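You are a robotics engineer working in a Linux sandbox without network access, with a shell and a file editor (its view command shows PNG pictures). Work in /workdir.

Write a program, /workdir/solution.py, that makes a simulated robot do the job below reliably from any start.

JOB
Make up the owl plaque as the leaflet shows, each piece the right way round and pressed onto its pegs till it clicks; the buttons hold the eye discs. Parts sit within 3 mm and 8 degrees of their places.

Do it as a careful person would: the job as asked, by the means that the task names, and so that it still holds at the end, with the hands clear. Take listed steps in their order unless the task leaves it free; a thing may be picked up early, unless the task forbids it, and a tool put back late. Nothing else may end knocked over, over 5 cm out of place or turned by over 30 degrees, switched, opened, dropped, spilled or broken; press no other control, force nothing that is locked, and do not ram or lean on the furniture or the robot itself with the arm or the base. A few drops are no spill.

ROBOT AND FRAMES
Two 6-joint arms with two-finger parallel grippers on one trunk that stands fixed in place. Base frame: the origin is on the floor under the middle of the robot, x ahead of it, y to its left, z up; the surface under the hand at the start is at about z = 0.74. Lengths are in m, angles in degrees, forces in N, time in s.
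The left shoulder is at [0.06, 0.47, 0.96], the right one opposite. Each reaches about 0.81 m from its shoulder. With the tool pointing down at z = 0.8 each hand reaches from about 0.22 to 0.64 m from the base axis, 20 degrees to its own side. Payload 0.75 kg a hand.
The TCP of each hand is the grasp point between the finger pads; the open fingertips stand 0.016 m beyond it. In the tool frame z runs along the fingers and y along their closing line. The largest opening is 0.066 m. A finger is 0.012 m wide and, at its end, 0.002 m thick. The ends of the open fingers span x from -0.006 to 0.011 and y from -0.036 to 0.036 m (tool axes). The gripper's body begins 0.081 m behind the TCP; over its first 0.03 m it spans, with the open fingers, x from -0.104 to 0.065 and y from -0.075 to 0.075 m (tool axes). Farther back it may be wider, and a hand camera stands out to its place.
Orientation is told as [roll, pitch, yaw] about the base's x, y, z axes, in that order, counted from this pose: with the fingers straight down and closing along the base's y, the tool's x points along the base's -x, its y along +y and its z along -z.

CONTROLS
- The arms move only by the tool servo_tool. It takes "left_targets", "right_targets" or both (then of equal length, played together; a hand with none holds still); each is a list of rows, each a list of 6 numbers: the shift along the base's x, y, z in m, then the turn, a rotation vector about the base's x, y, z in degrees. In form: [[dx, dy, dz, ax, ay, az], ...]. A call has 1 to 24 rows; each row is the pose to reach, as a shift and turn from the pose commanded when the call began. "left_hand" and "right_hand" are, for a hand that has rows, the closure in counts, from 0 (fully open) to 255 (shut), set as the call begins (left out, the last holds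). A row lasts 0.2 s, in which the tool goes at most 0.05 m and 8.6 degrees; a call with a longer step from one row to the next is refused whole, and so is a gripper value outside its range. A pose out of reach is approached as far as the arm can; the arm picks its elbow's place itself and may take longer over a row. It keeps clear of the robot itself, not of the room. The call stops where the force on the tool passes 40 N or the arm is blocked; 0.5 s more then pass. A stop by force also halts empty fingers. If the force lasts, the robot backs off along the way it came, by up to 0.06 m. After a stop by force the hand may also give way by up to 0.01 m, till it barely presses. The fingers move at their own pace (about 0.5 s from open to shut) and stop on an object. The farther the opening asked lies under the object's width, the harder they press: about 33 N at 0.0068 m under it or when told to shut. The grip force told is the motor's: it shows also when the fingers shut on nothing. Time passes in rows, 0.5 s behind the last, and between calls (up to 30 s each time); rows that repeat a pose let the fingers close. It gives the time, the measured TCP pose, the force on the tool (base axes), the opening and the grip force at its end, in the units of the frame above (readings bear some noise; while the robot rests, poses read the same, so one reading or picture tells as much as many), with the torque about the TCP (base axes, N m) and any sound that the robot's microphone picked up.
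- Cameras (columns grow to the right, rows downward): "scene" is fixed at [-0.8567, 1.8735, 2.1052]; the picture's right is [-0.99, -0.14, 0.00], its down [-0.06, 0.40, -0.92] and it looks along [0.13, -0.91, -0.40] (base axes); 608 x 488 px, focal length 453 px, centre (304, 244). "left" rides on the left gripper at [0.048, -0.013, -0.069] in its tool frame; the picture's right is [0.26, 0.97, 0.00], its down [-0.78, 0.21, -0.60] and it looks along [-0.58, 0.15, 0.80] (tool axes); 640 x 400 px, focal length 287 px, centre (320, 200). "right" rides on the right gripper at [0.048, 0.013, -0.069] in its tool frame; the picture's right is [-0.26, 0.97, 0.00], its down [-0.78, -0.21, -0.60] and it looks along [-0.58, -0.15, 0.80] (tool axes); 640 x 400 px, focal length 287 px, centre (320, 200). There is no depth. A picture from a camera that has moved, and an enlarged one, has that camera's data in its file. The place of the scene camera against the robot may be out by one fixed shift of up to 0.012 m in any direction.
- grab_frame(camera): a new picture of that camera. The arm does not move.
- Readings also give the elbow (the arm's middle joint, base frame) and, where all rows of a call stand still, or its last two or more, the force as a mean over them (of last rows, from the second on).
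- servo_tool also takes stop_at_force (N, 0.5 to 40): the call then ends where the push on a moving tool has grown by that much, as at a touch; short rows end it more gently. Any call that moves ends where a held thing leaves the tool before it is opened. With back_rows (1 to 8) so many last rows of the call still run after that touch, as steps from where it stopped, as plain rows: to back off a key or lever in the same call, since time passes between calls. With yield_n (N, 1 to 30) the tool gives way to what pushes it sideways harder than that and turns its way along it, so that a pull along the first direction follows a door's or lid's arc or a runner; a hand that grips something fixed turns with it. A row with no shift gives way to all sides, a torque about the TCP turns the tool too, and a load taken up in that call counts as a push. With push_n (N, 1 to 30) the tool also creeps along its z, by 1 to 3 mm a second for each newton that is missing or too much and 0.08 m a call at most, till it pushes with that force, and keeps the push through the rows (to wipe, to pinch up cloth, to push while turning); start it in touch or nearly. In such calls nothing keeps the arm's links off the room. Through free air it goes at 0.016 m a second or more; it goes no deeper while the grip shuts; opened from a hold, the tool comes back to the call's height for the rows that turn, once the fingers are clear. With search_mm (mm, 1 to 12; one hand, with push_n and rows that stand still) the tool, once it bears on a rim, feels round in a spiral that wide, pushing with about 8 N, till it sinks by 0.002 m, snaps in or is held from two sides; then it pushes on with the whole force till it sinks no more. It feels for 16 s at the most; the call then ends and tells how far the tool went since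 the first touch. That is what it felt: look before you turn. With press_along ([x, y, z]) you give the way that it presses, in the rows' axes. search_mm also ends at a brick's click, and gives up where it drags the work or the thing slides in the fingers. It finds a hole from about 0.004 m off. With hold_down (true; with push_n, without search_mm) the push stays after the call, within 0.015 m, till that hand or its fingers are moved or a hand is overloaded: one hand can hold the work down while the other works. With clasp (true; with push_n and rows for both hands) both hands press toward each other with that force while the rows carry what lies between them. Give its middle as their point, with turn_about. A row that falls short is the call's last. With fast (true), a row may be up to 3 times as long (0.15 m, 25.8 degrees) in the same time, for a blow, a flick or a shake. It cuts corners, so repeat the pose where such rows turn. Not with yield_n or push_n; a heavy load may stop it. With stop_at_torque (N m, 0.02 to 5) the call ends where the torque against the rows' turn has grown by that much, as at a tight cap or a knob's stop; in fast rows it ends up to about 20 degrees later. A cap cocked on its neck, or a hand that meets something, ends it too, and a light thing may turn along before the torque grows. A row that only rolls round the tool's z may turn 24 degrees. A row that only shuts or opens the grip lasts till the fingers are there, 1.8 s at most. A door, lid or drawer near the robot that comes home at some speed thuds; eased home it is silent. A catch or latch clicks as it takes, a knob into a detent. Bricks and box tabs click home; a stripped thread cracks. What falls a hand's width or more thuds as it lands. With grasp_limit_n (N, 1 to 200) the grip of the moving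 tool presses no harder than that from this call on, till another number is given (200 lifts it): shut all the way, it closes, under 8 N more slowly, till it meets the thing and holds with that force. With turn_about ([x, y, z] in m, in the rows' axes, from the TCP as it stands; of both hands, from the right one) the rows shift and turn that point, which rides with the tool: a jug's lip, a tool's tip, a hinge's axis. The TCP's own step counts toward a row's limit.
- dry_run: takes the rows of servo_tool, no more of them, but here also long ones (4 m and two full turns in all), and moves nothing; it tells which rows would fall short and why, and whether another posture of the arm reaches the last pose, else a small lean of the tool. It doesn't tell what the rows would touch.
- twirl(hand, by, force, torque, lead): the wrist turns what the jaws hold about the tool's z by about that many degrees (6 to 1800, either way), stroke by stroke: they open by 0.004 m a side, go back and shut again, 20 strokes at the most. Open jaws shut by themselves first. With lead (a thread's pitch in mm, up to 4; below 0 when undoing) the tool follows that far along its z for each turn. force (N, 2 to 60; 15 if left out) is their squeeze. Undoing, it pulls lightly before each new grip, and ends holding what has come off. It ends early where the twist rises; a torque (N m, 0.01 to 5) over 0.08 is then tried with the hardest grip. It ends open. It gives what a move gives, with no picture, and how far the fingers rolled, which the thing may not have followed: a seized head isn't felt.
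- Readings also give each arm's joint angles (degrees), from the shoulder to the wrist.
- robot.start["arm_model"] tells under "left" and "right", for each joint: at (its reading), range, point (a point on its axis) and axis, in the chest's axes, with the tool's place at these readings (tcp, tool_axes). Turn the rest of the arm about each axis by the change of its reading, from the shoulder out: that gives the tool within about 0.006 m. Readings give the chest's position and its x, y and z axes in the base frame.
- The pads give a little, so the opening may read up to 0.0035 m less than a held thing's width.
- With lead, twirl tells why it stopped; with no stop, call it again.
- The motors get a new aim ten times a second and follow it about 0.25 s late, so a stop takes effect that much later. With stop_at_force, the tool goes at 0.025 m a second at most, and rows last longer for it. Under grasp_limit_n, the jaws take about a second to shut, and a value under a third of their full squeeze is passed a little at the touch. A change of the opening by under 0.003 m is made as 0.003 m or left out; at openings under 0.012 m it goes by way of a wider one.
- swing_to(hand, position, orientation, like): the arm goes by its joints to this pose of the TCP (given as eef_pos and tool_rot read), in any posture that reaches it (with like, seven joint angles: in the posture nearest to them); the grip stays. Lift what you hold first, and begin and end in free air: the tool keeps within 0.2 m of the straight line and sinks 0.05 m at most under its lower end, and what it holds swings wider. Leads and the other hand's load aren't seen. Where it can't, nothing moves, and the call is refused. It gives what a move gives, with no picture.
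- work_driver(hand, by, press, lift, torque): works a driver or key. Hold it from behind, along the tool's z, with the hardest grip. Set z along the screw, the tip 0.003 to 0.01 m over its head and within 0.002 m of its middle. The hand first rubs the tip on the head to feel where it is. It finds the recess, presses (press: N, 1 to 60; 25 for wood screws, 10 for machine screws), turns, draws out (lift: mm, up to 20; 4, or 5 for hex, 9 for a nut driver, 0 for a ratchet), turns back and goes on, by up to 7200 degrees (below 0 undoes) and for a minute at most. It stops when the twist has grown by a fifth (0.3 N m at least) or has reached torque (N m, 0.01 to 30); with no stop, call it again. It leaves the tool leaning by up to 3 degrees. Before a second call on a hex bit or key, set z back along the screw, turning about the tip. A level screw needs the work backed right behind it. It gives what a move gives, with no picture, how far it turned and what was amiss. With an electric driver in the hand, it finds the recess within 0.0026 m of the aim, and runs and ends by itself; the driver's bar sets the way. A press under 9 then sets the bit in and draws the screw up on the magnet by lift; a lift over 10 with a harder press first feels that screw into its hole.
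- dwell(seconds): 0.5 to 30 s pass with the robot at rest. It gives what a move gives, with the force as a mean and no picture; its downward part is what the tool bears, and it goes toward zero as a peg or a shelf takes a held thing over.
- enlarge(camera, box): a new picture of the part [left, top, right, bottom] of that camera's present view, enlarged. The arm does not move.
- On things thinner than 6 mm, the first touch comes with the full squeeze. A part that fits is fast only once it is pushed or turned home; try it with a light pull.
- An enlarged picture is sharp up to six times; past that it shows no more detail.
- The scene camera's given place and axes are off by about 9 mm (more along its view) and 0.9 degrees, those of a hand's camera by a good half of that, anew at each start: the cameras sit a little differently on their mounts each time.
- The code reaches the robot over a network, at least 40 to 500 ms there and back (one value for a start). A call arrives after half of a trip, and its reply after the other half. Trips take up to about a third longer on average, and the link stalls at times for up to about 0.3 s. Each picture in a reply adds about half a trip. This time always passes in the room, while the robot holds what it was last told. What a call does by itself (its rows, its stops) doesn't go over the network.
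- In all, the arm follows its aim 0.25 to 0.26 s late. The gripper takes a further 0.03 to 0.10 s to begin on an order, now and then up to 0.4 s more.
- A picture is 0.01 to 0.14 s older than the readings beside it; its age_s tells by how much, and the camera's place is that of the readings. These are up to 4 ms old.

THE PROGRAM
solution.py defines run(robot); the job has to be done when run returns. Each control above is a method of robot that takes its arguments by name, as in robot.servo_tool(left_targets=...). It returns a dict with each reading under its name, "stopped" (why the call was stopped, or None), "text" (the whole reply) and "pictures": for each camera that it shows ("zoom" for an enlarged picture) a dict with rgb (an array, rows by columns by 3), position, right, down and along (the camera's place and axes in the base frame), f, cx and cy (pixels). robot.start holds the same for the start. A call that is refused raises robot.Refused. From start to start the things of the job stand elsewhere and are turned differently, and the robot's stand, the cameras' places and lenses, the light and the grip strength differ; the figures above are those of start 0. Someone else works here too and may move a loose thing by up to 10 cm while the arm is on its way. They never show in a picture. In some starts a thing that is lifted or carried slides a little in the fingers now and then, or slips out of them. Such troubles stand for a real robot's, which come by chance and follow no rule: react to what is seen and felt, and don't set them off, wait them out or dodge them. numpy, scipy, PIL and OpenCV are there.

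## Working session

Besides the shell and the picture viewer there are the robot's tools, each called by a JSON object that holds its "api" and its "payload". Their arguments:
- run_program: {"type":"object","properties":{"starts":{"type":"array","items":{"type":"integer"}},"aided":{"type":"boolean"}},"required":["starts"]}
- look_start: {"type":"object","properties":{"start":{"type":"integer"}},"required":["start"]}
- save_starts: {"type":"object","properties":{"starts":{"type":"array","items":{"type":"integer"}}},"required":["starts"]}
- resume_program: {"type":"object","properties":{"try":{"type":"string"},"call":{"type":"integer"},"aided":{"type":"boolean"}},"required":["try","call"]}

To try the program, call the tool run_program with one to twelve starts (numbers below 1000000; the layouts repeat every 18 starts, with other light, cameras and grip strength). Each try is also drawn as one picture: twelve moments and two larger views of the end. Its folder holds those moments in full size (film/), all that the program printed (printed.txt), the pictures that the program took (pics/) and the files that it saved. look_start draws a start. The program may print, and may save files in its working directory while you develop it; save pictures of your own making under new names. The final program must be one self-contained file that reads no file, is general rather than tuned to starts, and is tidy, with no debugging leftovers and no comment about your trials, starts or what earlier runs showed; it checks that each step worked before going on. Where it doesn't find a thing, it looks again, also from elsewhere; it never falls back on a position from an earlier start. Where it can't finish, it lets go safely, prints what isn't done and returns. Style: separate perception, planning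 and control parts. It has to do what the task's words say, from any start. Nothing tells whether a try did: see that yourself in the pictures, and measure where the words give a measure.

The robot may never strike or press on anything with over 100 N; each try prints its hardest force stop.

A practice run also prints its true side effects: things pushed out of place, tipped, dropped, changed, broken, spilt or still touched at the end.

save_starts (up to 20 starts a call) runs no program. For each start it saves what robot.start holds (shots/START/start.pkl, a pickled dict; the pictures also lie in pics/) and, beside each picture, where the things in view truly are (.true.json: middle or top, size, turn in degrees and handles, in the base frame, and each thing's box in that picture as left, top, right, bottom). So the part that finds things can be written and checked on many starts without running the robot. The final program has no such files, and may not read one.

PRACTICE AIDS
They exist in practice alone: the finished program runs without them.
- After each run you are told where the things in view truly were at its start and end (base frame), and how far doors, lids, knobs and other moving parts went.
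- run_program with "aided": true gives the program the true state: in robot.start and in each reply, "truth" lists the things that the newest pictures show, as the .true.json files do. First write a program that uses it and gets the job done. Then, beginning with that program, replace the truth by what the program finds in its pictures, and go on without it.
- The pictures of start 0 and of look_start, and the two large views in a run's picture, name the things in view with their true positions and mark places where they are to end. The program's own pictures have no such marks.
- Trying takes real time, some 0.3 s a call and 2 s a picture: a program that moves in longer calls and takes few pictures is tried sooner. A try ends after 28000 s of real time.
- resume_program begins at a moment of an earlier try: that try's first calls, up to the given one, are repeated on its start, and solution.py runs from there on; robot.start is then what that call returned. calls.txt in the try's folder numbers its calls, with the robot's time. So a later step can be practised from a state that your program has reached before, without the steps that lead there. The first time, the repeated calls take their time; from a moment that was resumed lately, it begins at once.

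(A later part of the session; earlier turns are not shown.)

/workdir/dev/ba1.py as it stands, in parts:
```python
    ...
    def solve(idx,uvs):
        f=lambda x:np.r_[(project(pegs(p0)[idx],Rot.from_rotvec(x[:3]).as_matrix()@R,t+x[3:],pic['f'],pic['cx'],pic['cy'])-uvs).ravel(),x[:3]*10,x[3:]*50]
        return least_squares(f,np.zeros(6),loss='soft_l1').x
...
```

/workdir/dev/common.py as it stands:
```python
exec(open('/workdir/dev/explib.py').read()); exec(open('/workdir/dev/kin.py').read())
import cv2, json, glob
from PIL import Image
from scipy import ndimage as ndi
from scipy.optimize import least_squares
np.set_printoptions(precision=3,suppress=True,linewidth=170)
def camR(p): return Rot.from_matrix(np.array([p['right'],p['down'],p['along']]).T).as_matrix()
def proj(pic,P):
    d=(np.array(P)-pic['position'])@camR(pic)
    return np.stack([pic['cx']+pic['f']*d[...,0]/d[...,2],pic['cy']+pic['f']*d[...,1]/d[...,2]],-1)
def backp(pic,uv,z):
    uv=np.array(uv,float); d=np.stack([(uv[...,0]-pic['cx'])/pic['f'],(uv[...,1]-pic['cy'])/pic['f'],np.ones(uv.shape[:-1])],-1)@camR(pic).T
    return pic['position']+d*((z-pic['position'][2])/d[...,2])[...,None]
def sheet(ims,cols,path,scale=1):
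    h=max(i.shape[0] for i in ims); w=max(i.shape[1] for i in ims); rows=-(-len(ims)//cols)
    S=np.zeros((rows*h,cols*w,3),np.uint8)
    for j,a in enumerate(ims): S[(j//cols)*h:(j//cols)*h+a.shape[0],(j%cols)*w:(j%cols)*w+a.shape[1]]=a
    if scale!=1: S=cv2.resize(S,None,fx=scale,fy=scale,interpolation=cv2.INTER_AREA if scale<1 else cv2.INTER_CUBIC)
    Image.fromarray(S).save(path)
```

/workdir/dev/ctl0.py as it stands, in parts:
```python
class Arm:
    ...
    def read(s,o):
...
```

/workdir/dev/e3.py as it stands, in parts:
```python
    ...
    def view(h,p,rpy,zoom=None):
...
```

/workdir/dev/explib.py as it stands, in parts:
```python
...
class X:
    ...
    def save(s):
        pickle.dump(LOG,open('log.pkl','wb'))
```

View /tmp/v/a.png

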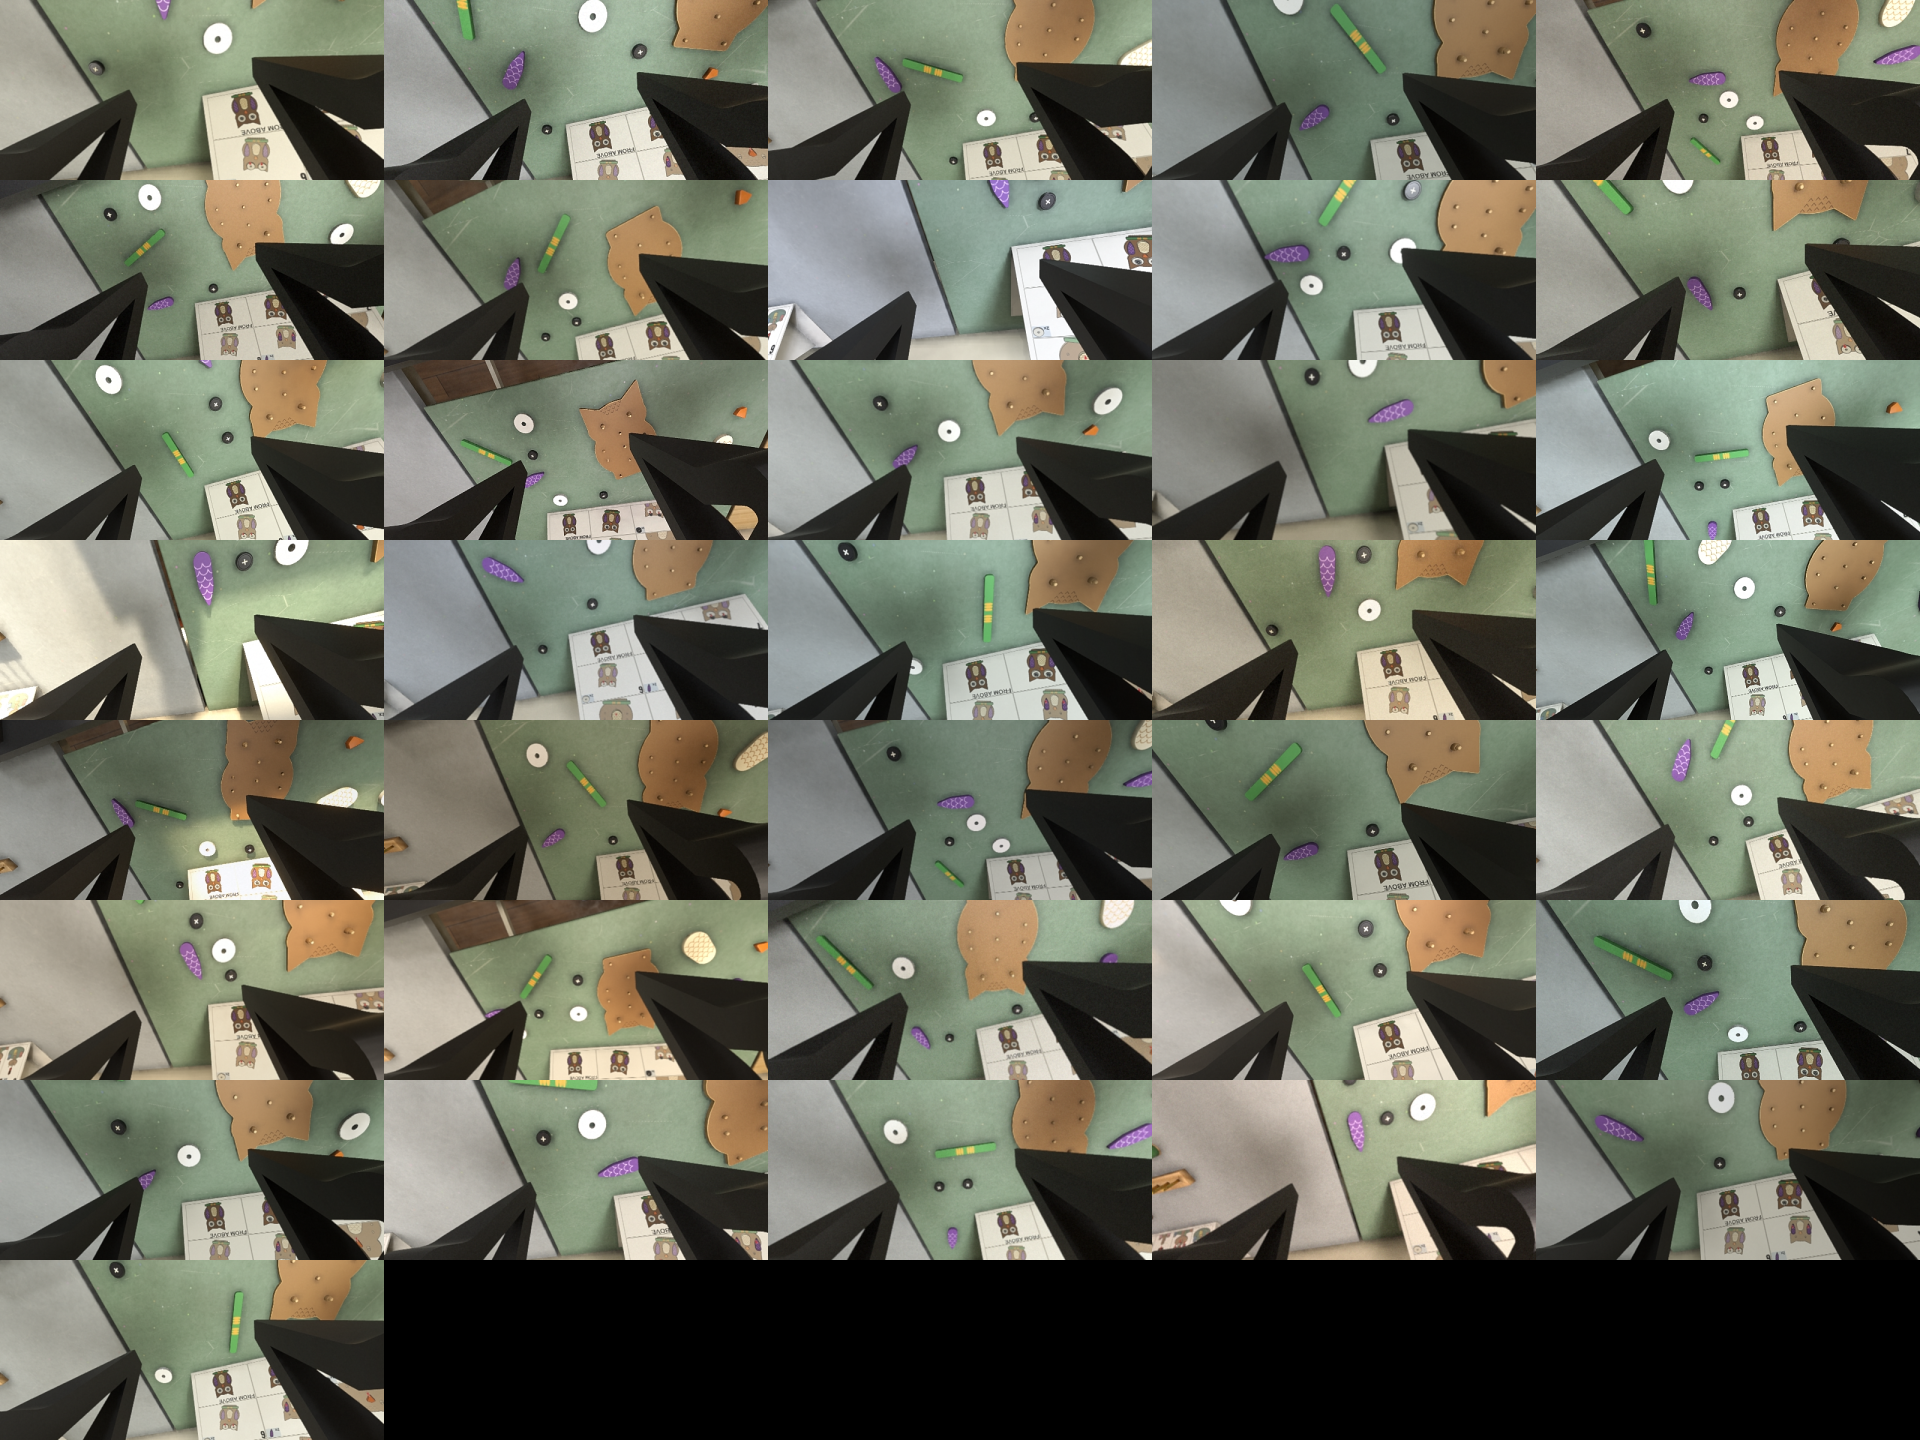

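```bash
cd /workdir; cat > /tmp/t.py <<'E'
exec(open('dev/common.py').read())
def feat(rgb):
    l=np.log(cv2.GaussianBlur(rgb.astype(np.float32),(0,0),.8)+8)
    return np.dstack([l.mean(2),l[...,0]-l[...,2],l[...,1]-(l[...,0]+l[...,2])/2])
C={}
for s in range(54):
    st=pickle.load(open(f'shots/{s}/start.pkl','rb'))
    for h in('left','right'):
        F=feat(st['pictures'][h]['rgb']); m=(F[...,2]>.09)&(F[...,2]<.35)&(np.abs(F[...,1])<.45)&(F[...,0]>3.9)
        mat=np.median(F[m],0); C.setdefault('mat',[]).append(mat); C.setdefault('matfrac',[]).append([m.mean()]*3)
        C.setdefault('finger',[]).append(np.median(F[330:380,560:600] if h=='right' else F[330:380,40:80],(0,1))-mat)
        for t in json.load(open(f'shots/{s}/pics/000_{h}.true.json'))['things']:
            if 'box' not in t or 'leaf' in t['name']: continue
            a,b,c,d=t['box']
            if d>125 or b<2 or a<2 or c>637: 
                if 'board' not in t['name'] or d>200: continue
            w=F[b:d,a:c]; hh,ww=w.shape[:2]; w=w[hh//4:hh*3//4,ww//4:ww*3//4].reshape(-1,3)-mat
            if 'perch' in t['name']:
                o=w[w[:,1]>.6]; w=w[(w[:,2]>.15)&(w[:,1]<.3)]
                if len(o): C.setdefault('toe',[]).append(np.median(o,0))
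            if 'wing' in t['name']: w=w[w[:,2]<-.35]
            if len(w): C.setdefault(t['name'],[]).append(np.median(w,0))
for k,v in C.items():
    v=np.array(v); print(k.ljust(16),len(v),'med',np.median(v,0),'sd',v.std(0),'min',v.min(0),'max',v.max(0))
ims=pickle.load(open('/tmp/rect.pkl','rb'))
def outline(im,kind):
    big=cv2.resize(im,None,fx=2,fy=2,interpolation=cv2.INTER_CUBIC); F=feat(big)
    if kind=='wing': m=F[...,2]<-.08
    if kind=='belly': m=F[...,0]>5.05
    if kind=='beak': m=F[...,1]>.45
    if kind=='perch': m=(F[...,2]>.27)|(F[...,1]>.3)
    if kind=='toes': m=F[...,1]>.3
    m&=big.sum(2)>60
    m=ndi.binary_fill_holes(m); lb,n=ndi.label(m); sz=ndi.sum(m,lb,range(1,n+1))
    if kind=='toes':
        for i in np.argsort(-sz)[:6]:
            c=np.argwhere(lb==i+1)[:,::-1]/10.; print('toe',c.mean(0),2*c.std(0))
        return
    m=lb==np.argmax(sz)+1
    c=cv2.convexHull(np.argwhere(m)[:,::-1].astype(np.float32))[:,0]/10
    P=np.argwhere(m)[:,::-1]/10.; mu=P.mean(0); w,V=np.linalg.eigh(np.cov(P.T)); e=V[:,1]*np.sign(V[0,1])
    if kind=='beak': e=np.array([1.,0])
    c=(c-mu)@np.array([e,[-e[1],e[0]]]).T; x0=(c[:,0].max()+c[:,0].min())/2; c[:,0]-=x0
    print(kind,'centre',mu+x0*e,'size',c.max(0)-c.min(0),'centroid',-x0)
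    an=np.radians(np.arange(0,181,2)); N=np.c_[np.cos(an),np.sin(an)]
    sup=((c@N.T).max(0)+((c*[1,-1])@N.T).max(0))/2
    pts=np.array([np.linalg.solve(N[i:i+2],sup[i:i+2]) for i in range(len(an)-1)]); pts=np.vstack([[sup[0],0],pts,[-sup[-1],0]])
    print(np.round(cv2.approxPolyDP((pts*100).astype(np.float32),7,False)[:,0].astype(float)/100,1).tolist())
for i,k in((1,'perch'),(1,'toes'),(2,'wing'),(6,'wing'),(4,'belly'),(5,'beak')): outline(ims[i],k)
E
python3 /tmp/t.py
```

```text
mat              108 med [4.923 0.072 0.145] sd [0.122 0.08  0.013] min [ 4.626 -0.309  0.106] max [5.264 0.244 0.175]
matfrac          108 med [0.298 0.298 0.298] sd [0.044 0.044 0.044] min [0.193 0.193 0.193] max [0.435 0.435 0.435]
finger           108 med [-1.54   0.13  -0.112] sd [0.45  0.07  0.013] min [-2.172 -0.045 -0.138] max [ 0.492  0.35  -0.087]
owl back board   97 med [-0.078  0.591 -0.085] sd [0.118 0.121 0.021] min [-0.384 -0.013 -0.111] max [0.165 0.677 0.003]
eye disc         43 med [ 0.556 -0.021 -0.131] sd [0.085 0.057 0.011] min [ 0.307 -0.168 -0.159] max [ 0.722  0.053 -0.108]
owl belly        22 med [ 0.416  0.17  -0.085] sd [0.061 0.05  0.011] min [ 0.262  0.046 -0.103] max [ 0.525  0.223 -0.057]
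owl wing         19 med [ 0.016 -0.187 -0.501] sd [0.068 0.017 0.034] min [-0.139 -0.236 -0.586] max [ 0.128 -0.166 -0.464]
eye button       43 med [-0.823  0.003 -0.132] sd [0.238 0.032 0.009] min [-1.045 -0.08  -0.148] max [-0.085  0.073 -0.11 ]
owl beak         21 med [-0.082  1.05  -0.056] sd [0.127 0.157 0.041] min [-0.367  0.782 -0.145] max [ 0.139  1.268 -0.021]
toe              4 med [0.118 0.827 0.151] sd [0.056 0.043 0.034] min [0.052 0.777 0.091] max [0.198 0.898 0.182]
owl perch        4 med [-0.121  0.028  0.359] sd [0.08  0.016 0.022] min [-0.264 -0.     0.316] max [-0.042  0.043  0.376]
ribbon reel      1 med [-0.207  0.929 -0.721] sd [0. 0. 0.] min [-0.207  0.929 -0.721] max [-0.207  0.929 -0.721]
bead box         2 med [ 0.467 -0.046 -0.126] sd [0.04  0.014 0.007] min [ 0.426 -0.06  -0.133] max [ 0.507 -0.033 -0.119]
perch centre [70.75  30.926] size [129.928  17.098] centroid 0.08670883727585732
[[65.0, 0.0], [64.9, 3.1], [64.6, 4.6], [64.1, 5.7], [63.0, 7.1], [61.8, 7.8], [60.2, 8.3], [58.1, 8.5], [55.8, 8.5], [-52.8, 8.5], [-59.6, 8.3], [-60.8, 8.0], [-62.0, 7.5], [-63.3, 6.7], [-63.7, 6.3], [-64.4, 5.1], [-64.7, 4.3], [-64.9, 2.9], [-65.0, 0.0]]
toe [84.988 31.142] [5.599 7.324]
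toe [77.221 31.   ] [2.284 7.332]
toe [64.203 30.868] [2.215 7.239]
toe [58.994 30.846] [2.171 7.277]
toe [53.83  30.772] [2.113 7.186]
wing centre [73.604 23.403] size [83.842 28.031] centroid 4.942388289539217
[[41.9, 0.0], [41.9, 1.0], [41.7, 2.8], [41.0, 5.2], [39.9, 7.4], [37.8, 10.0], [35.6, 11.7], [33.1, 13.0], [30.7, 13.7], [27.4, 14.0], [18.9, 14.0], [-3.5, 13.2], [-9.1, 12.7], [-11.6, 12.3], [-15.2, 11.4], [-17.5, 10.8], [-24.6, 8.5], [-40.0, 2.9], [-40.7, 2.4], [-41.6, 1.4], [-41.9, 0.7], [-41.9, 0.0]]
wing centre [74.55  30.566] size [83.1   27.801] centroid 4.885770320358539
[[41.6, 0.0], [41.2, 3.0], [40.4, 5.6], [39.1, 7.9], [37.5, 9.8], [35.3, 11.6], [32.9, 12.8], [30.3, 13.6], [27.9, 13.9], [17.6, 13.9], [-3.9, 13.1], [-7.2, 12.8], [-12.1, 12.1], [-16.3, 11.0], [-24.7, 8.3], [-39.6, 2.9], [-40.3, 2.5], [-41.0, 1.7], [-41.5, 0.5], [-41.6, 0.0]]
belly centre [76.101 31.866] size [79.203 47.412] centroid -0.9361750231291026
[[39.6, 0.0], [39.4, 2.9], [38.5, 6.1], [37.3, 8.9], [36.0, 10.9], [34.5, 12.7], [32.8, 14.4], [30.6, 16.1], [27.7, 17.6], [24.5, 18.8], [20.2, 19.7], [-3.6, 23.1], [-8.6, 23.6], [-10.8, 23.7], [-15.6, 23.6], [-19.9, 22.8], [-21.7, 22.2], [-25.2, 20.8], [-27.8, 19.5], [-28.7, 18.9], [-31.4, 16.8], [-34.3, 14.0], [-36.5, 11.0], [-38.3, 7.2], [-39.2, 4.0], [-39.6, 0.0]]
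beak centre [76.25  31.391] size [25.7 20.9] centroid 1.7621765075376885
[[12.8, 0.0], [12.7, 0.9], [11.4, 3.5], [8.3, 9.2], [7.4, 10.1], [6.6, 10.4], [5.7, 10.4], [3.7, 9.5], [-11.4, 2.1], [-12.5, 1.2], [-12.8, 0.4], [-12.8, 0.0]]
```

```bash
mkdir -p /workdir/dev/src; cd /workdir/dev/src; cat > 00_head.py <<'E'
"""Make up the owl plaque: press its nine pieces onto the back board in the leaflet's order.

The arms' readings are some degrees out, so the program calibrates both arms on the board while it
works, and steers every grasp and every push by what the hand's own camera sees.
Lengths are in metres and angles in radians unless a name says otherwise; poses are 4 x 4 matrices.
"""
import itertools
from collections import namedtuple

import cv2
import numpy as np
from scipy import ndimage
from scipy.spatial.transform import Rotation

MM = 0.001
DEG = np.pi / 180
TABLE_Z = 0.74


# ======================================================================================
# Geometry
# ======================================================================================

def frame(position=(0, 0, 0), turn=(0, 0, 0)):
    """The pose with this position and this rotation vector."""
    pose = np.eye(4)
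    pose[:3, :3] = cv2.Rodrigues(np.array(turn, float))[0]
    pose[:3, 3] = position
    return pose


def flat(x, y, yaw, z=TABLE_Z):
    return frame((x, y, z), (0, 0, yaw))


def inverse(pose):
    back = np.eye(4)
    back[:3, :3] = pose[:3, :3].T
    back[:3, 3] = -pose[:3, 3] @ pose[:3, :3]
    return back


def apply(pose, points):
    return np.asarray(points) @ pose[:3, :3].T + pose[:3, 3]


def nudge(pose, step):
    """The pose after a shift and a turn (six numbers) in its own axes."""
    return pose @ frame(step[:3], step[3:])


def step_between(start, end):
    """The six numbers with which nudge() takes one pose to the other."""
    change = inverse(start) @ end
    return np.r_[change[:3, 3], Rotation.from_matrix(change[:3, :3]).as_rotvec()]


def raised(pose, height):
    return frame((0, 0, height)) @ pose


def yaw_of(pose):
    return np.arctan2(pose[1, 0], pose[0, 0])


def tilt_of(pose):
    return np.arccos(np.clip(pose[2, 2], -1, 1))


def distance(first, second):
    """How far apart two poses are, seen from above."""
    return np.linalg.norm(first[:2, 3] - second[:2, 3])


def wrap(angle):
    return (angle + np.pi) % (2 * np.pi) - np.pi


def at_height(points, z):
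    return np.c_[points, np.broadcast_to(z, len(points))]


def oval(x, half_length, half_width, count=32):
    angles = np.linspace(0, 2 * np.pi, count, endpoint=False)
    return np.c_[x + half_length * np.cos(angles), half_width * np.sin(angles)] * MM


def mirrored(half):
    """A closed outline, anticlockwise, from its upper half in millimetres."""
    half = np.array(half, float)
    return np.vstack([half, half[-2:0:-1] * [1, -1]]) * MM


def resample(outline, spacing):
    """Evenly spaced points on a closed outline, and the directions in which it runs there."""
    closed = np.vstack([outline, outline[:1]])
    run = np.r_[0, np.cumsum(np.linalg.norm(np.diff(closed, axis=0), axis=1))]
    stops = np.linspace(0, run[-1], int(run[-1] / spacing), endpoint=False)

    def point(where):
        return np.stack([np.interp(where % run[-1], run, closed[:, i]) for i in (0, 1)], axis=1)

    along = point(stops + 0.8 * MM) - point(stops - 0.8 * MM)
    return point(stops), along / np.linalg.norm(along, axis=1, keepdims=True)


E
cat > 10_parts.py <<'E'
# ======================================================================================
# The parts, the plaque and the gripper
# ======================================================================================

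# Colours are (brightness, warmth, greenness): logarithms, counted from the mat's colour.
Colour = namedtuple("Colour", "mean spread")
MAT = Colour((0.0, 0.0, 0.0), (0.60, 0.14, 0.030))
BROWN = Colour((-0.2, 0.62, -0.085), (0.60, 0.16, 0.045))
GREEN = Colour((-0.25, 0.04, 0.36), (0.60, 0.16, 0.080))
YELLOW = Colour((0.1, 0.83, 0.15), (0.60, 0.20, 0.080))
CREAM = Colour((0.3, 0.2, -0.085), (0.35, 0.11, 0.030))
ORANGE = Colour((-0.15, 1.12, -0.056), (0.60, 0.17, 0.070))
PURPLE = Colour((-0.1, -0.17, -0.46), (0.60, 0.16, 0.110))
WHITE = Colour((0.45, -0.01, -0.125), (0.28, 0.11, 0.030))
BLACK = Colour((-0.95, 0.02, -0.125), (0.40, 0.14, 0.040))
FINGER = Colour((-1.5, 0.1, -0.11), (0.50, 0.25, 0.060))

# Points on visible edges, each with the edge's direction, the way out of the part and its colour.
Contour = namedtuple("Contour", "points along outward mean spread")


def contour(points, along, outward, colour):
    return Contour(points, along, outward, *(np.tile(c, (len(points), 1)) for c in colour))


def joined(contours):
    return Contour(*(np.concatenate(column) for column in zip(*contours)))


class Shape:
    """A flat part: an outline drawn up from z = 0 to its height, with x towards the owl's head."""

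    def __init__(self, name, outline, height_mm, colour, marks=(), spacing_mm=1.5):
        self.name, self.outline, self.colour = name, outline, colour
        self.height, self.spacing = height_mm * MM, spacing_mm * MM
        self.radius = np.linalg.norm(outline, axis=1).max()
        self.round = np.linalg.norm(outline, axis=1).min() > 0.95 * self.radius
        self.corners = np.vstack([at_height(outline, 0), at_height(outline, self.height)])
        self.rim = self._edge(outline, colour)
        self.marks = [self._edge(*mark) for mark in marks]

    def _edge(self, outline, colour):
        points, along = resample(outline, self.spacing)
        outward = along[:, ::-1] * [1, -1]
        return contour(at_height(points, self.height), at_height(along, 0), at_height(outward, 0), colour)

    def seen_from(self, eye):
        """The part's silhouette, and the marks on its face, for an eye at this point in its axes."""
        points = self.rim.points.copy()
        points[np.sum((eye - points) * self.rim.outward, axis=1) > 0, 2] = 0
        return joined([self.rim._replace(points=points)] + self.marks)


BOARD = Shape("board", mirrored([
    (101.9, 0), (101.3, 11), (99.3, 21.8), (99.1, 25.8), (100.7, 29.4), (118.7, 59.5), (119.2, 61.3),
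    (118.5, 63), (116.7, 63.8), (69.7, 65.8), (66.7, 66.1), (60.8, 67.3), (55.9, 67.7), (49.9, 67.1),
    (46, 66.1), (41.4, 64.2), (35.4, 60.7), (33.4, 60.2), (30.6, 60.9), (20.3, 67), (12, 70.5),
    (4.3, 72.9), (-3.5, 74.6), (-12.4, 75.4), (-16.4, 75.5), (-27.4, 74.7), (-33.3, 73.5), (-40, 71.7),
    (-47.5, 68.7), (-52, 66.7), (-61.5, 61.1), (-64.7, 58.7), (-70.8, 53.5), (-73.4, 52), (-75.3, 51.8),
    (-93.3, 51.7), (-96.3, 51.5), (-99.2, 50.7), (-101.4, 48.8), (-102.2, 46.9), (-102.5, 45),
    (-102.6, 0)]), 8, BROWN, spacing_mm=2.5)
PERCH = Shape("perch", mirrored([
    (64.9, 0), (64.9, 3), (64.4, 5.1), (63.2, 6.7), (61.8, 7.5), (60, 7.9), (-60, 7.9), (-61.8, 7.5),
    (-63.2, 6.7), (-64.4, 5.1), (-64.9, 3), (-64.9, 0)]), 11, GREEN,
    marks=[(oval(x, 2.15, 7.3), YELLOW) for x in (-17, -11.8, -6.6, 6.6, 11.8, 17)])
BELLY = Shape("belly", mirrored([
    (39.9, 0), (39.7, 2.9), (38.8, 6.1), (37.6, 9), (36.3, 11), (33, 14.5), (30.8, 16.2), (27.9, 17.7),
    (24.7, 18.9), (20.3, 19.8), (-3.6, 23.3), (-8.7, 23.8), (-15.7, 23.8), (-20, 23), (-25.4, 20.9),
    (-28.9, 19), (-31.6, 16.9), (-34.5, 14.1), (-36.8, 11.1), (-38.6, 7.2), (-39.5, 4), (-39.9, 0)]),
    11, CREAM)
BEAK = Shape("beak", mirrored([
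    (12.9, 0), (12.7, 0.9), (8.3, 9.2), (7.4, 10.1), (6.6, 10.4), (5.7, 10.4), (-11.4, 2.1),
    (-12.5, 1.2), (-12.9, 0)]), 11, ORANGE, spacing_mm=1)
WING = Shape("wing", mirrored([
    (41.9, 0), (41.6, 2.9), (40.9, 5.3), (39.7, 7.6), (37.8, 10), (35.6, 11.7), (33.1, 13), (30.6, 13.7),
    (27.7, 14), (18.5, 14), (-3.7, 13.2), (-9.1, 12.7), (-11.9, 12.2), (-17, 10.9), (-24.7, 8.4),
    (-40, 2.9), (-40.7, 2.4), (-41.6, 1.3), (-41.9, 0)]), 11, PURPLE)
DISC = Shape("eye disc", oval(0, 22.9, 22.9, 48), 10, WHITE, marks=[(oval(0, 5.1, 5.1)[::-1], WHITE)])
BUTTON = Shape("eye button", oval(0, 12.9, 12.9), 10, BLACK, spacing_mm=1)
PIECES = (PERCH, BELLY, WING, DISC, BUTTON, BEAK)

# The finger on the tool's +y side, with its pad in the plane y = 0.
FINGERTIP = np.array([3.2, 0, 16.9]) * MM
FINGER_HULLS = [np.array(hull) * MM for hull in (
    [(8.2, 0, 16.9), (8.2, 1.5, 16.9), (-1.8, 0, 16.9), (-1.8, 1.5, 16.9), (19, 26, -35), (22, 0, -42),
     (-17, 0, -45), (-17, 26, -45)],
    [(19, 0, -37), (19, 27, -37), (29, 0, -46), (29, 27, -46), (30, 0, -58), (30, 27, -58),
     (-17, 0, -45), (-17, 27, -45)])]


def finger_hulls(opening):
    return [(hull + [0, opening / 2, 0]) * [1, side, 1] for hull in FINGER_HULLS for side in (1, -1)]


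E
cat > 20_perception.py <<'E'
# ======================================================================================
# Perception
# ======================================================================================

def colour_of(rgb):
    logs = np.log(np.maximum(rgb, 0.01))
    red, green, blue = np.moveaxis(logs, -1, 0)
    return np.stack([logs.mean(axis=-1), red - blue, green - (red + blue) / 2], axis=-1)


def unlikeness(colours, mean, spread):
    return np.linalg.norm((colours - np.float32(mean)) / np.float32(spread), axis=-1)


def sample(image, pixels):
    pixels = np.float32(pixels) - 0.5
    return cv2.remap(image, pixels[..., 0], pixels[..., 1], cv2.INTER_LINEAR,
                     borderMode=cv2.BORDER_REPLICATE)


class View:
    """A hand camera's picture, balanced on the mat's colour, and the pose it was taken from."""

    def __init__(self, picture, camera, last_mat=None):
        self.camera = camera
        self.focal, self.centre = picture["f"], np.array([picture["cx"], picture["cy"]])
        rgb = cv2.GaussianBlur(np.float32(picture["rgb"]), (0, 0), 0.6) + 8
        light, warmth, green = np.moveaxis(colour_of(cv2.blur(rgb, (5, 5))[::3, ::3]), -1, 0)
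        on_mat = (green > 0.09) & (green < 0.3) & (np.abs(warmth) < 0.45) & (light > 3.9)
        if on_mat.mean() > 0.02:
            self.mat = np.median(rgb[::3, ::3][on_mat], axis=0)
        else:
            self.mat = np.float32([140, 152, 130]) if last_mat is None else last_mat
        self.image = rgb / self.mat
        self.hidden = np.zeros(rgb.shape[:2], np.uint8)

    def project(self, points, camera=None):
        local = apply(inverse(self.camera if camera is None else camera), points)
        return self.centre + self.focal * local[..., :2] / np.maximum(local[..., 2:], 5 * MM)

    def without(self, hulls, margin=5):
        """The same view with these convex bodies masked out."""
        other = object.__new__(View)
        other.__dict__.update(self.__dict__, hidden=self.hidden.copy())
        for hull in hulls:
            if apply(inverse(self.camera), hull)[:, 2].min() > 0:
                corners = cv2.convexHull(np.int32(self.project(hull)))
                cv2.fillConvexPoly(other.hidden, corners, 1)
                cv2.polylines(other.hidden, [corners], True, 1, 2 * margin + 1)
        return other

    def shows(self, pixels, border=3):
        height, width = self.hidden.shape
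        inside = np.all((pixels > border) & (pixels < [width - border, height - border]), axis=-1)
        column, row = np.moveaxis(np.int32(pixels * inside[..., None]), -1, 0)
        return inside & (self.hidden[row, column] == 0)

    def from_above(self, colour, grid, z):
        """Per grid point at height z: 1 where the colour is seen, -1 where not, 0 where unknown."""
        pixels = self.project(np.dstack([grid, np.full(grid.shape[:2], z)]))
        colours = colour_of(sample(cv2.blur(self.image, (2, 2), anchor=(0, 0)), pixels - 0.5))
        return np.float32(np.clip(2.8 - unlikeness(colours, *colour), -1, 1) * self.shows(pixels))


# Edges found in a picture: the part's points, the pixels and normals that they belong on, and weights.
Edges = namedtuple("Edges", "points pixels normals weights")
Fit = namedtuple("Fit", "pose edges seen agreement")


def trace(view, outline, pose, reach):
    """Look across each visible point of a contour for its edge, up to `reach` pixels away."""
    world = apply(pose, outline.points)
    keep = view.shows(view.project(world))
    outline, world = Contour(*(column[keep] for column in outline)), world[keep]
    if len(world) == 0:
        return Edges(world, np.zeros((0, 2)), np.zeros((0, 2)), np.zeros(0))
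    pixels = view.project(world)
    along, out = (view.project(world + 0.1 * MM * way @ pose[:3, :3].T) - pixels
                  for way in (outline.along, outline.outward))
    along /= np.linalg.norm(along, axis=1, keepdims=True) + 1e-12
    normals = along[:, ::-1] * [1, -1]
    normals *= np.where(np.sum(normals * out, axis=1) < 0, -1, 1)[:, None]

    gap = 5
    offsets = np.arange(-2 * reach - gap, 2 * reach + gap + 1) / 2
    line = pixels[:, None] + offsets[:, None] * normals[:, None]
    profile = sum(sample(view.image, line + side * along[:, None]) for side in (-1, 0, 1)) / 3
    red, green, blue = np.moveaxis(ndimage.gaussian_filter1d(profile, 1.4, axis=1, order=1), -1, 0)
    slope = np.sqrt((0.1 * (red + green + blue)) ** 2 + (red - blue) ** 2 + (2 * green - red - blue) ** 2)
    smooth = ndimage.gaussian_filter1d(profile, 1.2, axis=1)
    unlike = unlikeness(colour_of(smooth), outline.mean[:, None], outline.spread[:, None])
    inner, outer = unlike[:, :-2 * gap], unlike[:, 2 * gap:]
    before, middle, after = (slope[:, gap + k:len(offsets) - gap + k] for k in (-1, 0, 1))
    score = (np.tanh(middle / smooth[:, gap:-gap].mean(axis=-1) / 0.03) * np.clip((outer - inner) / 2.5, 0, 1)
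             * np.exp(-(inner / 4) ** 2) * (middle >= before) * (middle > after) * view.shows(line[:, gap:-gap]))
    best = np.argmax(score * np.exp(-(offsets[gap:-gap] / reach) ** 2), axis=1)
    pick = np.arange(len(best)), best
    bend = np.minimum(before[pick] - 2 * middle[pick] + after[pick], -1e-9)
    where = offsets[gap + best] + np.clip((before[pick] - after[pick]) / (2 * bend), -0.5, 0.5) / 2
    return Edges(outline.points, pixels + where[:, None] * normals, normals, np.minimum(score[pick] / 0.4, 1))


def misses(view, edges, pose, camera=None):
    """By how many pixels the edges lie outside those of the part at this pose."""
    return np.sum((edges.pixels - view.project(apply(pose, edges.points), camera)) * edges.normals, axis=1)


def fit(view, outline_from, pose, spread, reach=3 * MM, prior=None, spacing=1.5 * MM):
    """Settle a part's pose on its edges; `spread` is how far it may stray from `prior`, in its own axes."""
    prior, spread = pose if prior is None else prior, np.array(spread)
    scale = view.focal / np.linalg.norm(pose[:3, 3] - view.camera[:3, 3])
    noise = np.hypot(0.4, 0.15 * MM * scale)
    trust = spacing / (6 * MM) / noise ** 2
    pixels, reaches = reach * scale, [2, 2]
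    while pixels > 2.5:
        reaches.insert(-2, int(np.ceil(pixels)))
        pixels *= 0.6
    for pixels in reaches:
        outline = outline_from(apply(inverse(pose), view.camera[:3, 3]))
        edges = trace(view, outline, pose, pixels)
        for width in max(pixels / 2, noise), max(pixels / 3, noise), max(pixels / 4, noise):
            error = misses(view, edges, pose)
            slopes = np.stack([(error - misses(view, edges, nudge(pose, 1e-6 * axis))) / 1e-6
                               for axis in np.eye(6)], axis=1)
            weights = edges.weights / (1 + (error / width / 1.5) ** 2) ** 2 * trust
            normal = slopes.T @ (weights[:, None] * slopes) + np.diag(spread ** -2)
            pose = nudge(pose, np.linalg.solve(normal, slopes.T @ (weights * error)
                                               + step_between(pose, prior) / spread ** 2))
    agreeing = edges.weights * np.exp(-(misses(view, edges, pose) / (2.5 * noise)) ** 4)
    return Fit(pose, edges._replace(weights=agreeing * trust), len(agreeing) / len(outline.points),
               agreeing.sum() / max(len(agreeing), 8))


def fit_shape(view, shape, pose, spread, reach=3 * MM, prior=None):
    return fit(view, shape.seen_from, pose, spread, reach, prior, shape.spacing)


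def grid_around(centre, half_size, cell):
    return np.dstack(np.meshgrid(*(np.arange(c - h, c + h, cell)
                                   for c, h in zip(centre, np.broadcast_to(half_size, 2)))))


def stencil(outline, yaw, cell, band):
    """Weights that answer to a band inside a turned outline against a band outside it."""
    half = int((np.linalg.norm(outline, axis=1).max() + band) / cell) + 2
    corners = apply(flat(0, 0, yaw, 0), at_height(outline, 0))[:, :2] / cell + half
    mask = np.zeros((2 * half + 1,) * 2, np.uint8)
    cv2.fillPoly(mask, [np.int32(np.round(corners * 16))], 1, shift=4)
    inside, outside = (m & (cv2.distanceTransform(np.uint8(m), cv2.DIST_L2, 3) <= band / cell)
                       for m in (mask == 1, mask == 0))
    return np.float32(inside / inside.sum() - outside / outside.sum()) / 2


def search(view, shape, centre, half_size, z=TABLE_Z, count=3):
    """Rough poses of a shape lying flat at height z near `centre`, the likeliest first."""
    cell = np.clip(shape.radius / 25, 1.2 * MM, 3 * MM)
    grid = grid_around(centre, np.add(half_size, shape.radius), cell)
    evidence = view.from_above(shape.colour, grid, z + shape.height / 2)
    if np.sum(evidence > 0.5) * cell ** 2 < 0.2 * cv2.contourArea(np.float32(shape.outline)):
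        return []
    yaws = [0] if shape.round else np.arange(0, 360, 5 if shape is BOARD else 10) * DEG
    band = np.clip(shape.radius / 6, 5 * MM, 12 * MM)
    scores = np.stack([cv2.filter2D(evidence, -1, stencil(shape.outline, yaw, cell, band),
                                    borderType=cv2.BORDER_CONSTANT) for yaw in yaws])
    poses = []
    for _ in range(count):
        turn, row, column = np.unravel_index(np.argmax(scores), scores.shape)
        if scores[turn, row, column] < 0.2:
            break
        poses.append(flat(*grid[row, column], yaws[turn], z))
        alike = np.abs(wrap(np.array(yaws) - yaws[turn])) < 40 * DEG
        near = np.linalg.norm(grid - grid[row, column], axis=-1) < max(shape.radius * 0.6, 12 * MM)
        scores[alike[:, None, None] & near] = 0
    return poses


E
cd /workdir; cat > dev/dv.py <<'E'
import glob, pickle, json, time, sys, os
for _f in sorted(glob.glob('/workdir/dev/src/*.py')): exec(compile(open(_f).read(),_f,'exec'))
from PIL import Image
np.set_printoptions(precision=2,suppress=True,linewidth=190)
def campose(p):
    T=np.eye(4); T[:3,:3]=Rotation.from_matrix(np.array([p['right'],p['down'],p['along']]).T).as_matrix(); T[:3,3]=p['position']; return T
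def toolpose(o,h):
    T=np.eye(4); T[:3,:3]=Rotation.from_euler('xyz',o[h+'_tool_rot'],degrees=True).as_matrix()@np.diag([-1.,1,-1]); T[:3,3]=o[h+'_eef_pos']; return T
def sheet(ims,cols,path='/tmp/v/a.png',scale=1):
    h=max(i.shape[0] for i in ims); w=max(i.shape[1] for i in ims); rows=-(-len(ims)//cols)
    S=np.zeros((rows*h,cols*w,3),np.uint8)
    for j,a in enumerate(ims): S[(j//cols)*h:(j//cols)*h+a.shape[0],(j%cols)*w:(j%cols)*w+a.shape[1]]=a
    if scale!=1: S=cv2.resize(S,None,fx=scale,fy=scale,interpolation=cv2.INTER_AREA if scale<1 else cv2.INTER_CUBIC)
    Image.fromarray(S).save(path)
def draw(view,fits,k=1,mask=True):
    im=np.clip(view.image*view.mat-8,0,255); im=(255*(im/255)**.8).astype(np.uint8)
    if mask: im[cv2.morphologyEx(view.hidden,cv2.MORPH_GRADIENT,np.ones((2,2)))>0]=(0,0,255)
    im=cv2.resize(im,None,fx=k,fy=k,interpolation=cv2.INTER_CUBIC)
    for f in fits:
        if len(f.edges.points)==0: continue
        w=f.edges.weights/max(f.edges.weights.max(),1e-9)
        for p,a in zip(view.project(apply(f.pose,f.edges.points)),w):
            cv2.circle(im,tuple(int(v) for v in (p*k-.5)*16),16,(0,255,255) if a>.5 else (255,0,0),-1,cv2.LINE_AA,4)
    return im
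E
cat > /tmp/t.py <<'E'
exec(open('dev/dv.py').read())
views,z=pickle.load(open('/tmp/ba1.pkl','rb')); sc=51/52
ims=[]; D=[]; RES=[]
for k,v in enumerate(views):
    x=z[15+6*k:21+6*k]; C=np.eye(4); C[:3,:3]=Rotation.from_rotvec(x[:3]).as_matrix()@v['R']; C[:3,3]=(v['t']+x[3:])*sc+[.0002,0,.7555]
    if v['tag']!='view' and k%6: continue
    tool=toolpose(v['rd'],v['h']); tool=C@inverse(campose(v['pic']))@tool
    V=View(v['pic'],C).without([apply(tool,h) for h in finger_hulls(.066)],12)
    t=time.time(); f=fit_shape(V,BOARD,flat(.003,-.002,.02),[.02,.02,.001,.004,.004,.1],6*MM,flat(0,0,0)); t=time.time()-t
    d=step_between(flat(0,0,0),f.pose); D.append(np.r_[d[:3]/MM,d[3:]/DEG])
    print(k,v['h'],'%.2f %.2f'%(f.seen,f.agreement),D[-1],'%.2fs'%t, np.degrees(tilt_of(C)).round(),(C[2,3]-.74).round(3))
    e=misses(V,f.edges,f.pose); w=f.edges.weights>0.3*f.edges.weights.max(); top=f.edges.points[:,2]>0
    RES.append([np.median(e[w&top]) if (w&top).any() else 0,np.median(e[w&~top]) if (w&~top).any() else 0,e[w].std()])
    if len(D)%6==0: ims.append(draw(V,[f]))
print(np.mean(D,0),np.std(D,0),np.mean(RES,0))
sheet(ims[:9],3)
E
python3 /tmp/t.py | tail -32
```

```text
6 right 0.64 0.91 [ 0.07 -0.49  0.92  0.08  0.11  0.1 ] 0.02s 146.0 0.237
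7 right 0.72 0.97 [-0.2  -0.7   1.21 -0.    0.08  0.06] 0.03s 146.0 0.236
8 right 0.63 0.95 [-0.19 -0.38  0.53  0.1  -0.06  0.02] 0.03s 134.0 0.161
9 right 0.66 0.96 [-0.06 -0.43  0.62 -0.09 -0.3  -0.1 ] 0.03s 148.0 0.158
10 right 0.54 0.99 [-0.27 -0.08  0.75 -0.13  0.01 -0.04] 0.02s 146.0 0.155
11 right 0.54 0.99 [-0.19 -0.2   0.33 -0.06  0.16 -0.04] 0.02s 142.0 0.179
12 right 0.46 0.99 [-0.23  0.08  0.63 -0.13  0.06 -0.04] 0.02s 151.0 0.173
13 right 0.58 0.98 [-0.28  0.05  0.72  0.01  0.05  0.04] 0.03s 155.0 0.174
14 right 0.29 0.98 [-0.39 -0.09  0.55  0.09  0.08 -0.02] 0.02s 136.0 0.207
15 right 0.82 0.90 [ 1.65 -0.21 -0.01  0.15  0.19  0.04] 0.03s 140.0 0.159
16 left 1.00 0.99 [ 0.37  0.09  0.93  0.06  0.31 -0.02] 0.02s 142.0 0.274
17 left 1.00 0.96 [ 0.43  0.08  0.6   0.01  0.18 -0.06] 0.03s 142.0 0.274
18 left 0.86 0.95 [ 0.49  0.11  0.68  0.01  0.18 -0.07] 0.03s 142.0 0.208
19 left 0.89 0.89 [ 0.69  0.06  0.32 -0.13  0.29 -0.08] 0.03s 142.0 0.208
20 left 0.76 0.89 [ 0.03 -0.97  0.07  0.42 -0.27  0.55] 0.02s 143.0 0.24
21 left 0.80 0.82 [ 0.07 -1.14 -0.28  0.45 -0.33  0.58] 0.03s 143.0 0.24
22 left 0.71 0.94 [-0.51 -1.29 -0.75  0.28  0.14 -0.36] 0.02s 143.0 0.227
23 left 0.73 0.90 [ 0.04  0.11  0.61 -0.01  0.1  -0.06] 0.03s 143.0 0.228
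24 left 0.61 0.91 [-0.04  0.08  0.48 -0.16  0.12 -0.11] 0.03s 129.0 0.152
25 left 0.61 0.98 [-0.04  0.1   0.25 -0.12  0.1  -0.08] 0.03s 143.0 0.148
26 left 0.61 0.97 [-0.11 -0.07  0.6  -0.06 -0.04 -0.03] 0.03s 142.0 0.146
27 left 0.65 0.95 [-0.12  0.01  0.6  -0.06  0.05  0.  ] 0.03s 142.0 0.175
28 left 0.63 0.95 [-0.24 -0.11  0.21  0.15  0.2   0.17] 0.03s 156.0 0.172
29 left 0.56 0.99 [-0.36  0.08 -0.07  0.21  0.14  0.16] 0.03s 161.0 0.175
30 left 0.61 0.97 [-0.31 -0.1   0.85  0.07  0.04 -0.05] 0.02s 137.0 0.201
31 left 0.71 0.78 [ 2.54 -0.27 -0.35 -0.18  0.4  -0.21] 0.03s 138.0 0.149
36 right 0.66 0.99 [-0.23 -0.1   0.65 -0.02 -0.01  0.03] 0.03s 141.0 0.166
42 right 0.67 0.98 [-0.2  -0.15  0.56 -0.04 -0.04 -0.05] 0.02s 141.0 0.156
48 right 0.64 0.97 [-0.19 -0.19  0.7   0.02  0.02 -0.02] 0.02s 141.0 0.16
54 right 0.71 0.98 [-0.18 -0.11  0.55  0.1   0.04  0.  ] 0.03s 141.0 0.148
60 right 0.67 0.48 [-0.24 -0.14  0.59 -0.14 -0.   -0.06] 0.03s 141.0 0.159
[ 0.03 -0.21  0.54  0.03  0.06  0.01] [0.56 0.34 0.43 0.14 0.16 0.16] [ 0.02 -0.17  0.26]
```

View /tmp/v/a.png

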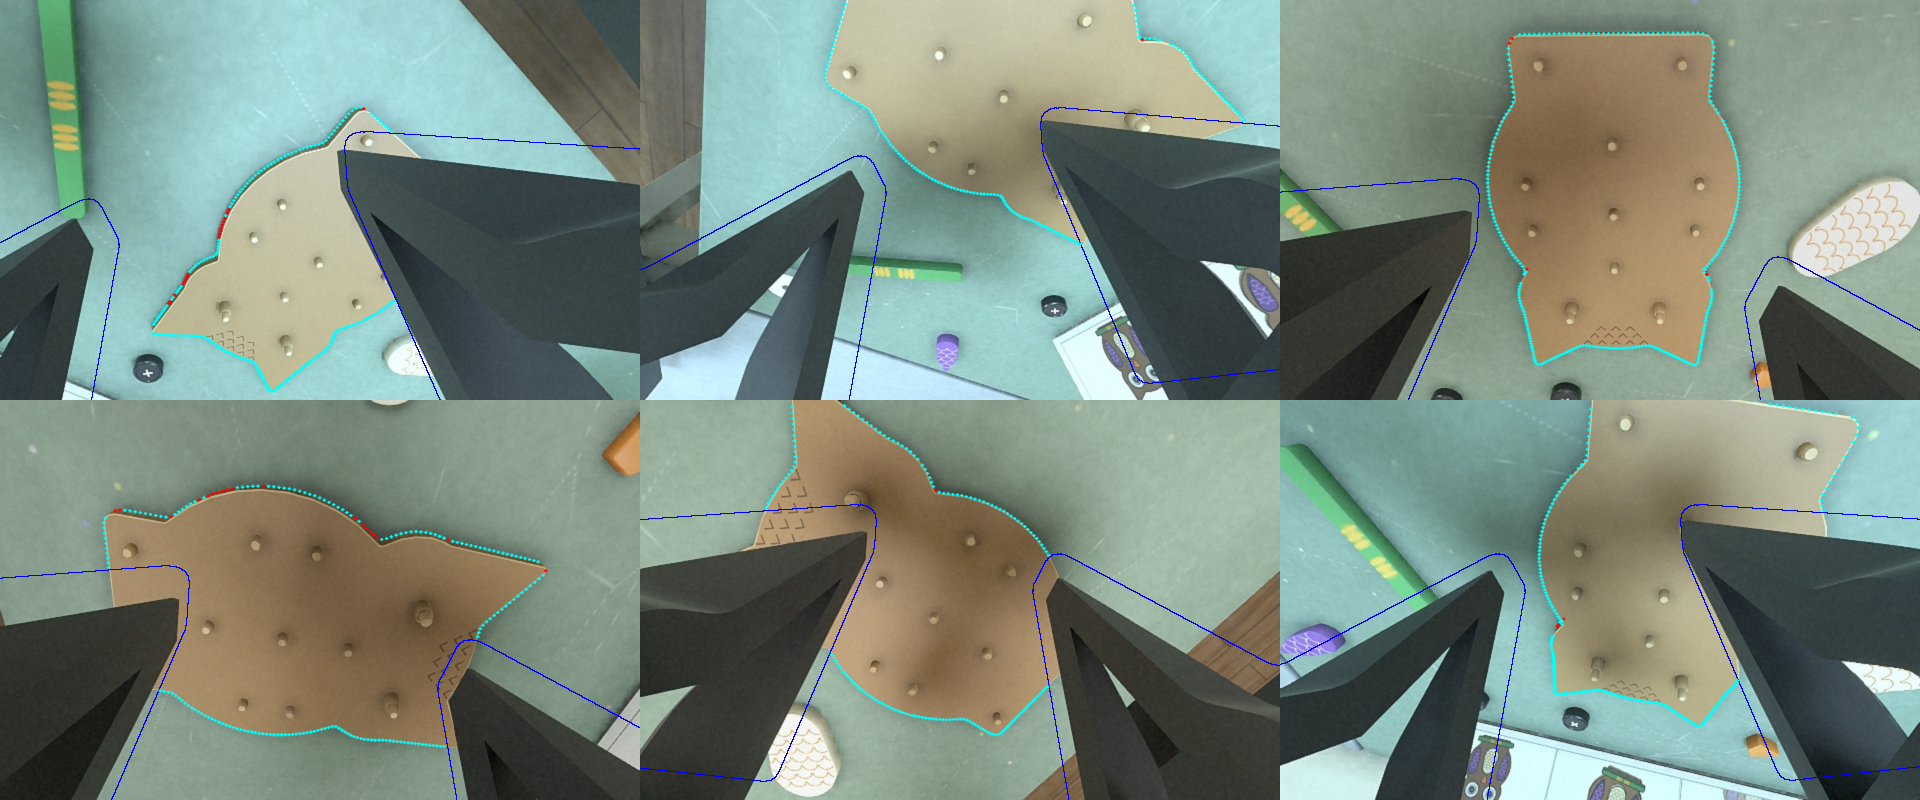

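```bash
cd /workdir; cat > /tmp/t.py <<'E'
exec(open('dev/dv.py').read())
views,z=pickle.load(open('/tmp/ba1.pkl','rb')); sc=51/52
ims=[]
for k in (15,31,20,22,60,8):
    v=views[k]
    x=z[15+6*k:21+6*k]; C=np.eye(4); C[:3,:3]=Rotation.from_rotvec(x[:3]).as_matrix()@v['R']; C[:3,3]=(v['t']+x[3:])*sc+[.0002,0,.7555]
    V=View(v['pic'],C); o=BOARD.seen_from(C[:3,3]-[0,0,.74]); P=o.points+[0,0,.74]; uv=V.project(P)
    m=V.shows(uv,30)&(o.points[:,2]==0); i=np.flatnonzero(m); i=i[np.argmax(np.sum((C[:3,3]-P[i])*o.outward[i],1))]
    u,w=np.int32(uv[i]); a=v['pic']['rgb'][max(w-25,0):w+25,max(u-40,0):u+40]; im=cv2.resize(a,None,fx=8,fy=8,interpolation=cv2.INTER_NEAREST)
    for zz in (.74,.748):
        P[:,2]=zz
        for p in V.project(P): cv2.circle(im,tuple(np.int32((p-[max(u-40,0),max(w-25,0)])*8)),2,(255,0,0),-1)
    ims.append(im)
    pr=V.project(np.array([P[i]+[0,0,-.008*t] for t in np.linspace(-.5,1.5,13)])); print(k,V.focal); print(colour_of(sample(V.image,pr[None]))[0].T)
sheet(ims,3)
E
python3 /tmp/t.py | tail -32
```

```text
15 286.9
[[ 0.06  0.19  0.15 -0.11 -0.45 -0.4  -0.05 -0.02 -0.04 -0.03 -0.05 -0.06 -0.06]
 [ 0.46  0.4   0.37  0.43  0.5   0.47  0.41  0.46  0.5   0.5   0.5   0.5   0.5 ]
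 [-0.04 -0.06 -0.06 -0.02  0.03  0.01 -0.05 -0.05 -0.04 -0.05 -0.04 -0.04 -0.04]]
31 286.9
[[-0.58 -0.53 -0.25 -0.19 -0.71 -0.88 -0.85 -0.86 -0.87 -0.89 -0.92 -0.93 -0.92]
 [ 0.69  0.69  0.54  0.49  0.69  0.67  0.59  0.56  0.51  0.42  0.25  0.1   0.03]
 [-0.05 -0.03 -0.05 -0.05  0.02  0.02 -0.   -0.   -0.01 -0.   -0.   -0.   -0.02]]
20 286.9
[[-0.28 -0.2  -0.17 -0.26 -0.77 -0.8  -0.75 -0.67 -0.64 -0.6  -0.58 -0.55 -0.54]
 [ 0.66  0.59  0.54  0.54  0.78  0.7   0.58  0.45  0.35  0.24  0.16  0.09  0.05]
 [-0.06 -0.06 -0.06 -0.06  0.02  0.01 -0.01 -0.02 -0.02 -0.01 -0.    0.    0.  ]]
22 286.9
[[-0.27 -0.15 -0.2  -0.39 -0.61 -0.77 -0.73 -0.68 -0.66 -0.63 -0.58 -0.55 -0.54]
 [ 0.59  0.52  0.52  0.57  0.62  0.64  0.54  0.45  0.35  0.25  0.15  0.07  0.04]
 [-0.07 -0.06 -0.05 -0.03 -0.    0.02  0.   -0.01 -0.01 -0.01 -0.    0.    0.  ]]
60 286.9
[[-1.05 -1.07 -1.08 -1.07 -1.1  -1.12 -1.11 -1.1  -1.06 -1.05 -1.03 -0.88 -0.68]
 [ 0.09  0.09  0.1   0.12  0.12  0.13  0.15  0.16  0.23  0.29  0.33  0.39  0.42]
 [-0.06 -0.06 -0.05 -0.06 -0.06 -0.04 -0.02 -0.04 -0.04 -0.04 -0.04 -0.04 -0.04]]
8 286.9
[[-0.09 -0.02  0.1  -0.42 -0.81 -0.76 -0.72 -0.77 -0.78 -0.58 -0.49 -0.46 -0.44]
 [ 0.4   0.38  0.34  0.43  0.48  0.4   0.34  0.31  0.18 -0.02 -0.17 -0.24 -0.25]
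 [-0.09 -0.08 -0.09 -0.03 -0.   -0.02 -0.03 -0.02 -0.01 -0.03 -0.03 -0.02 -0.02]]
```

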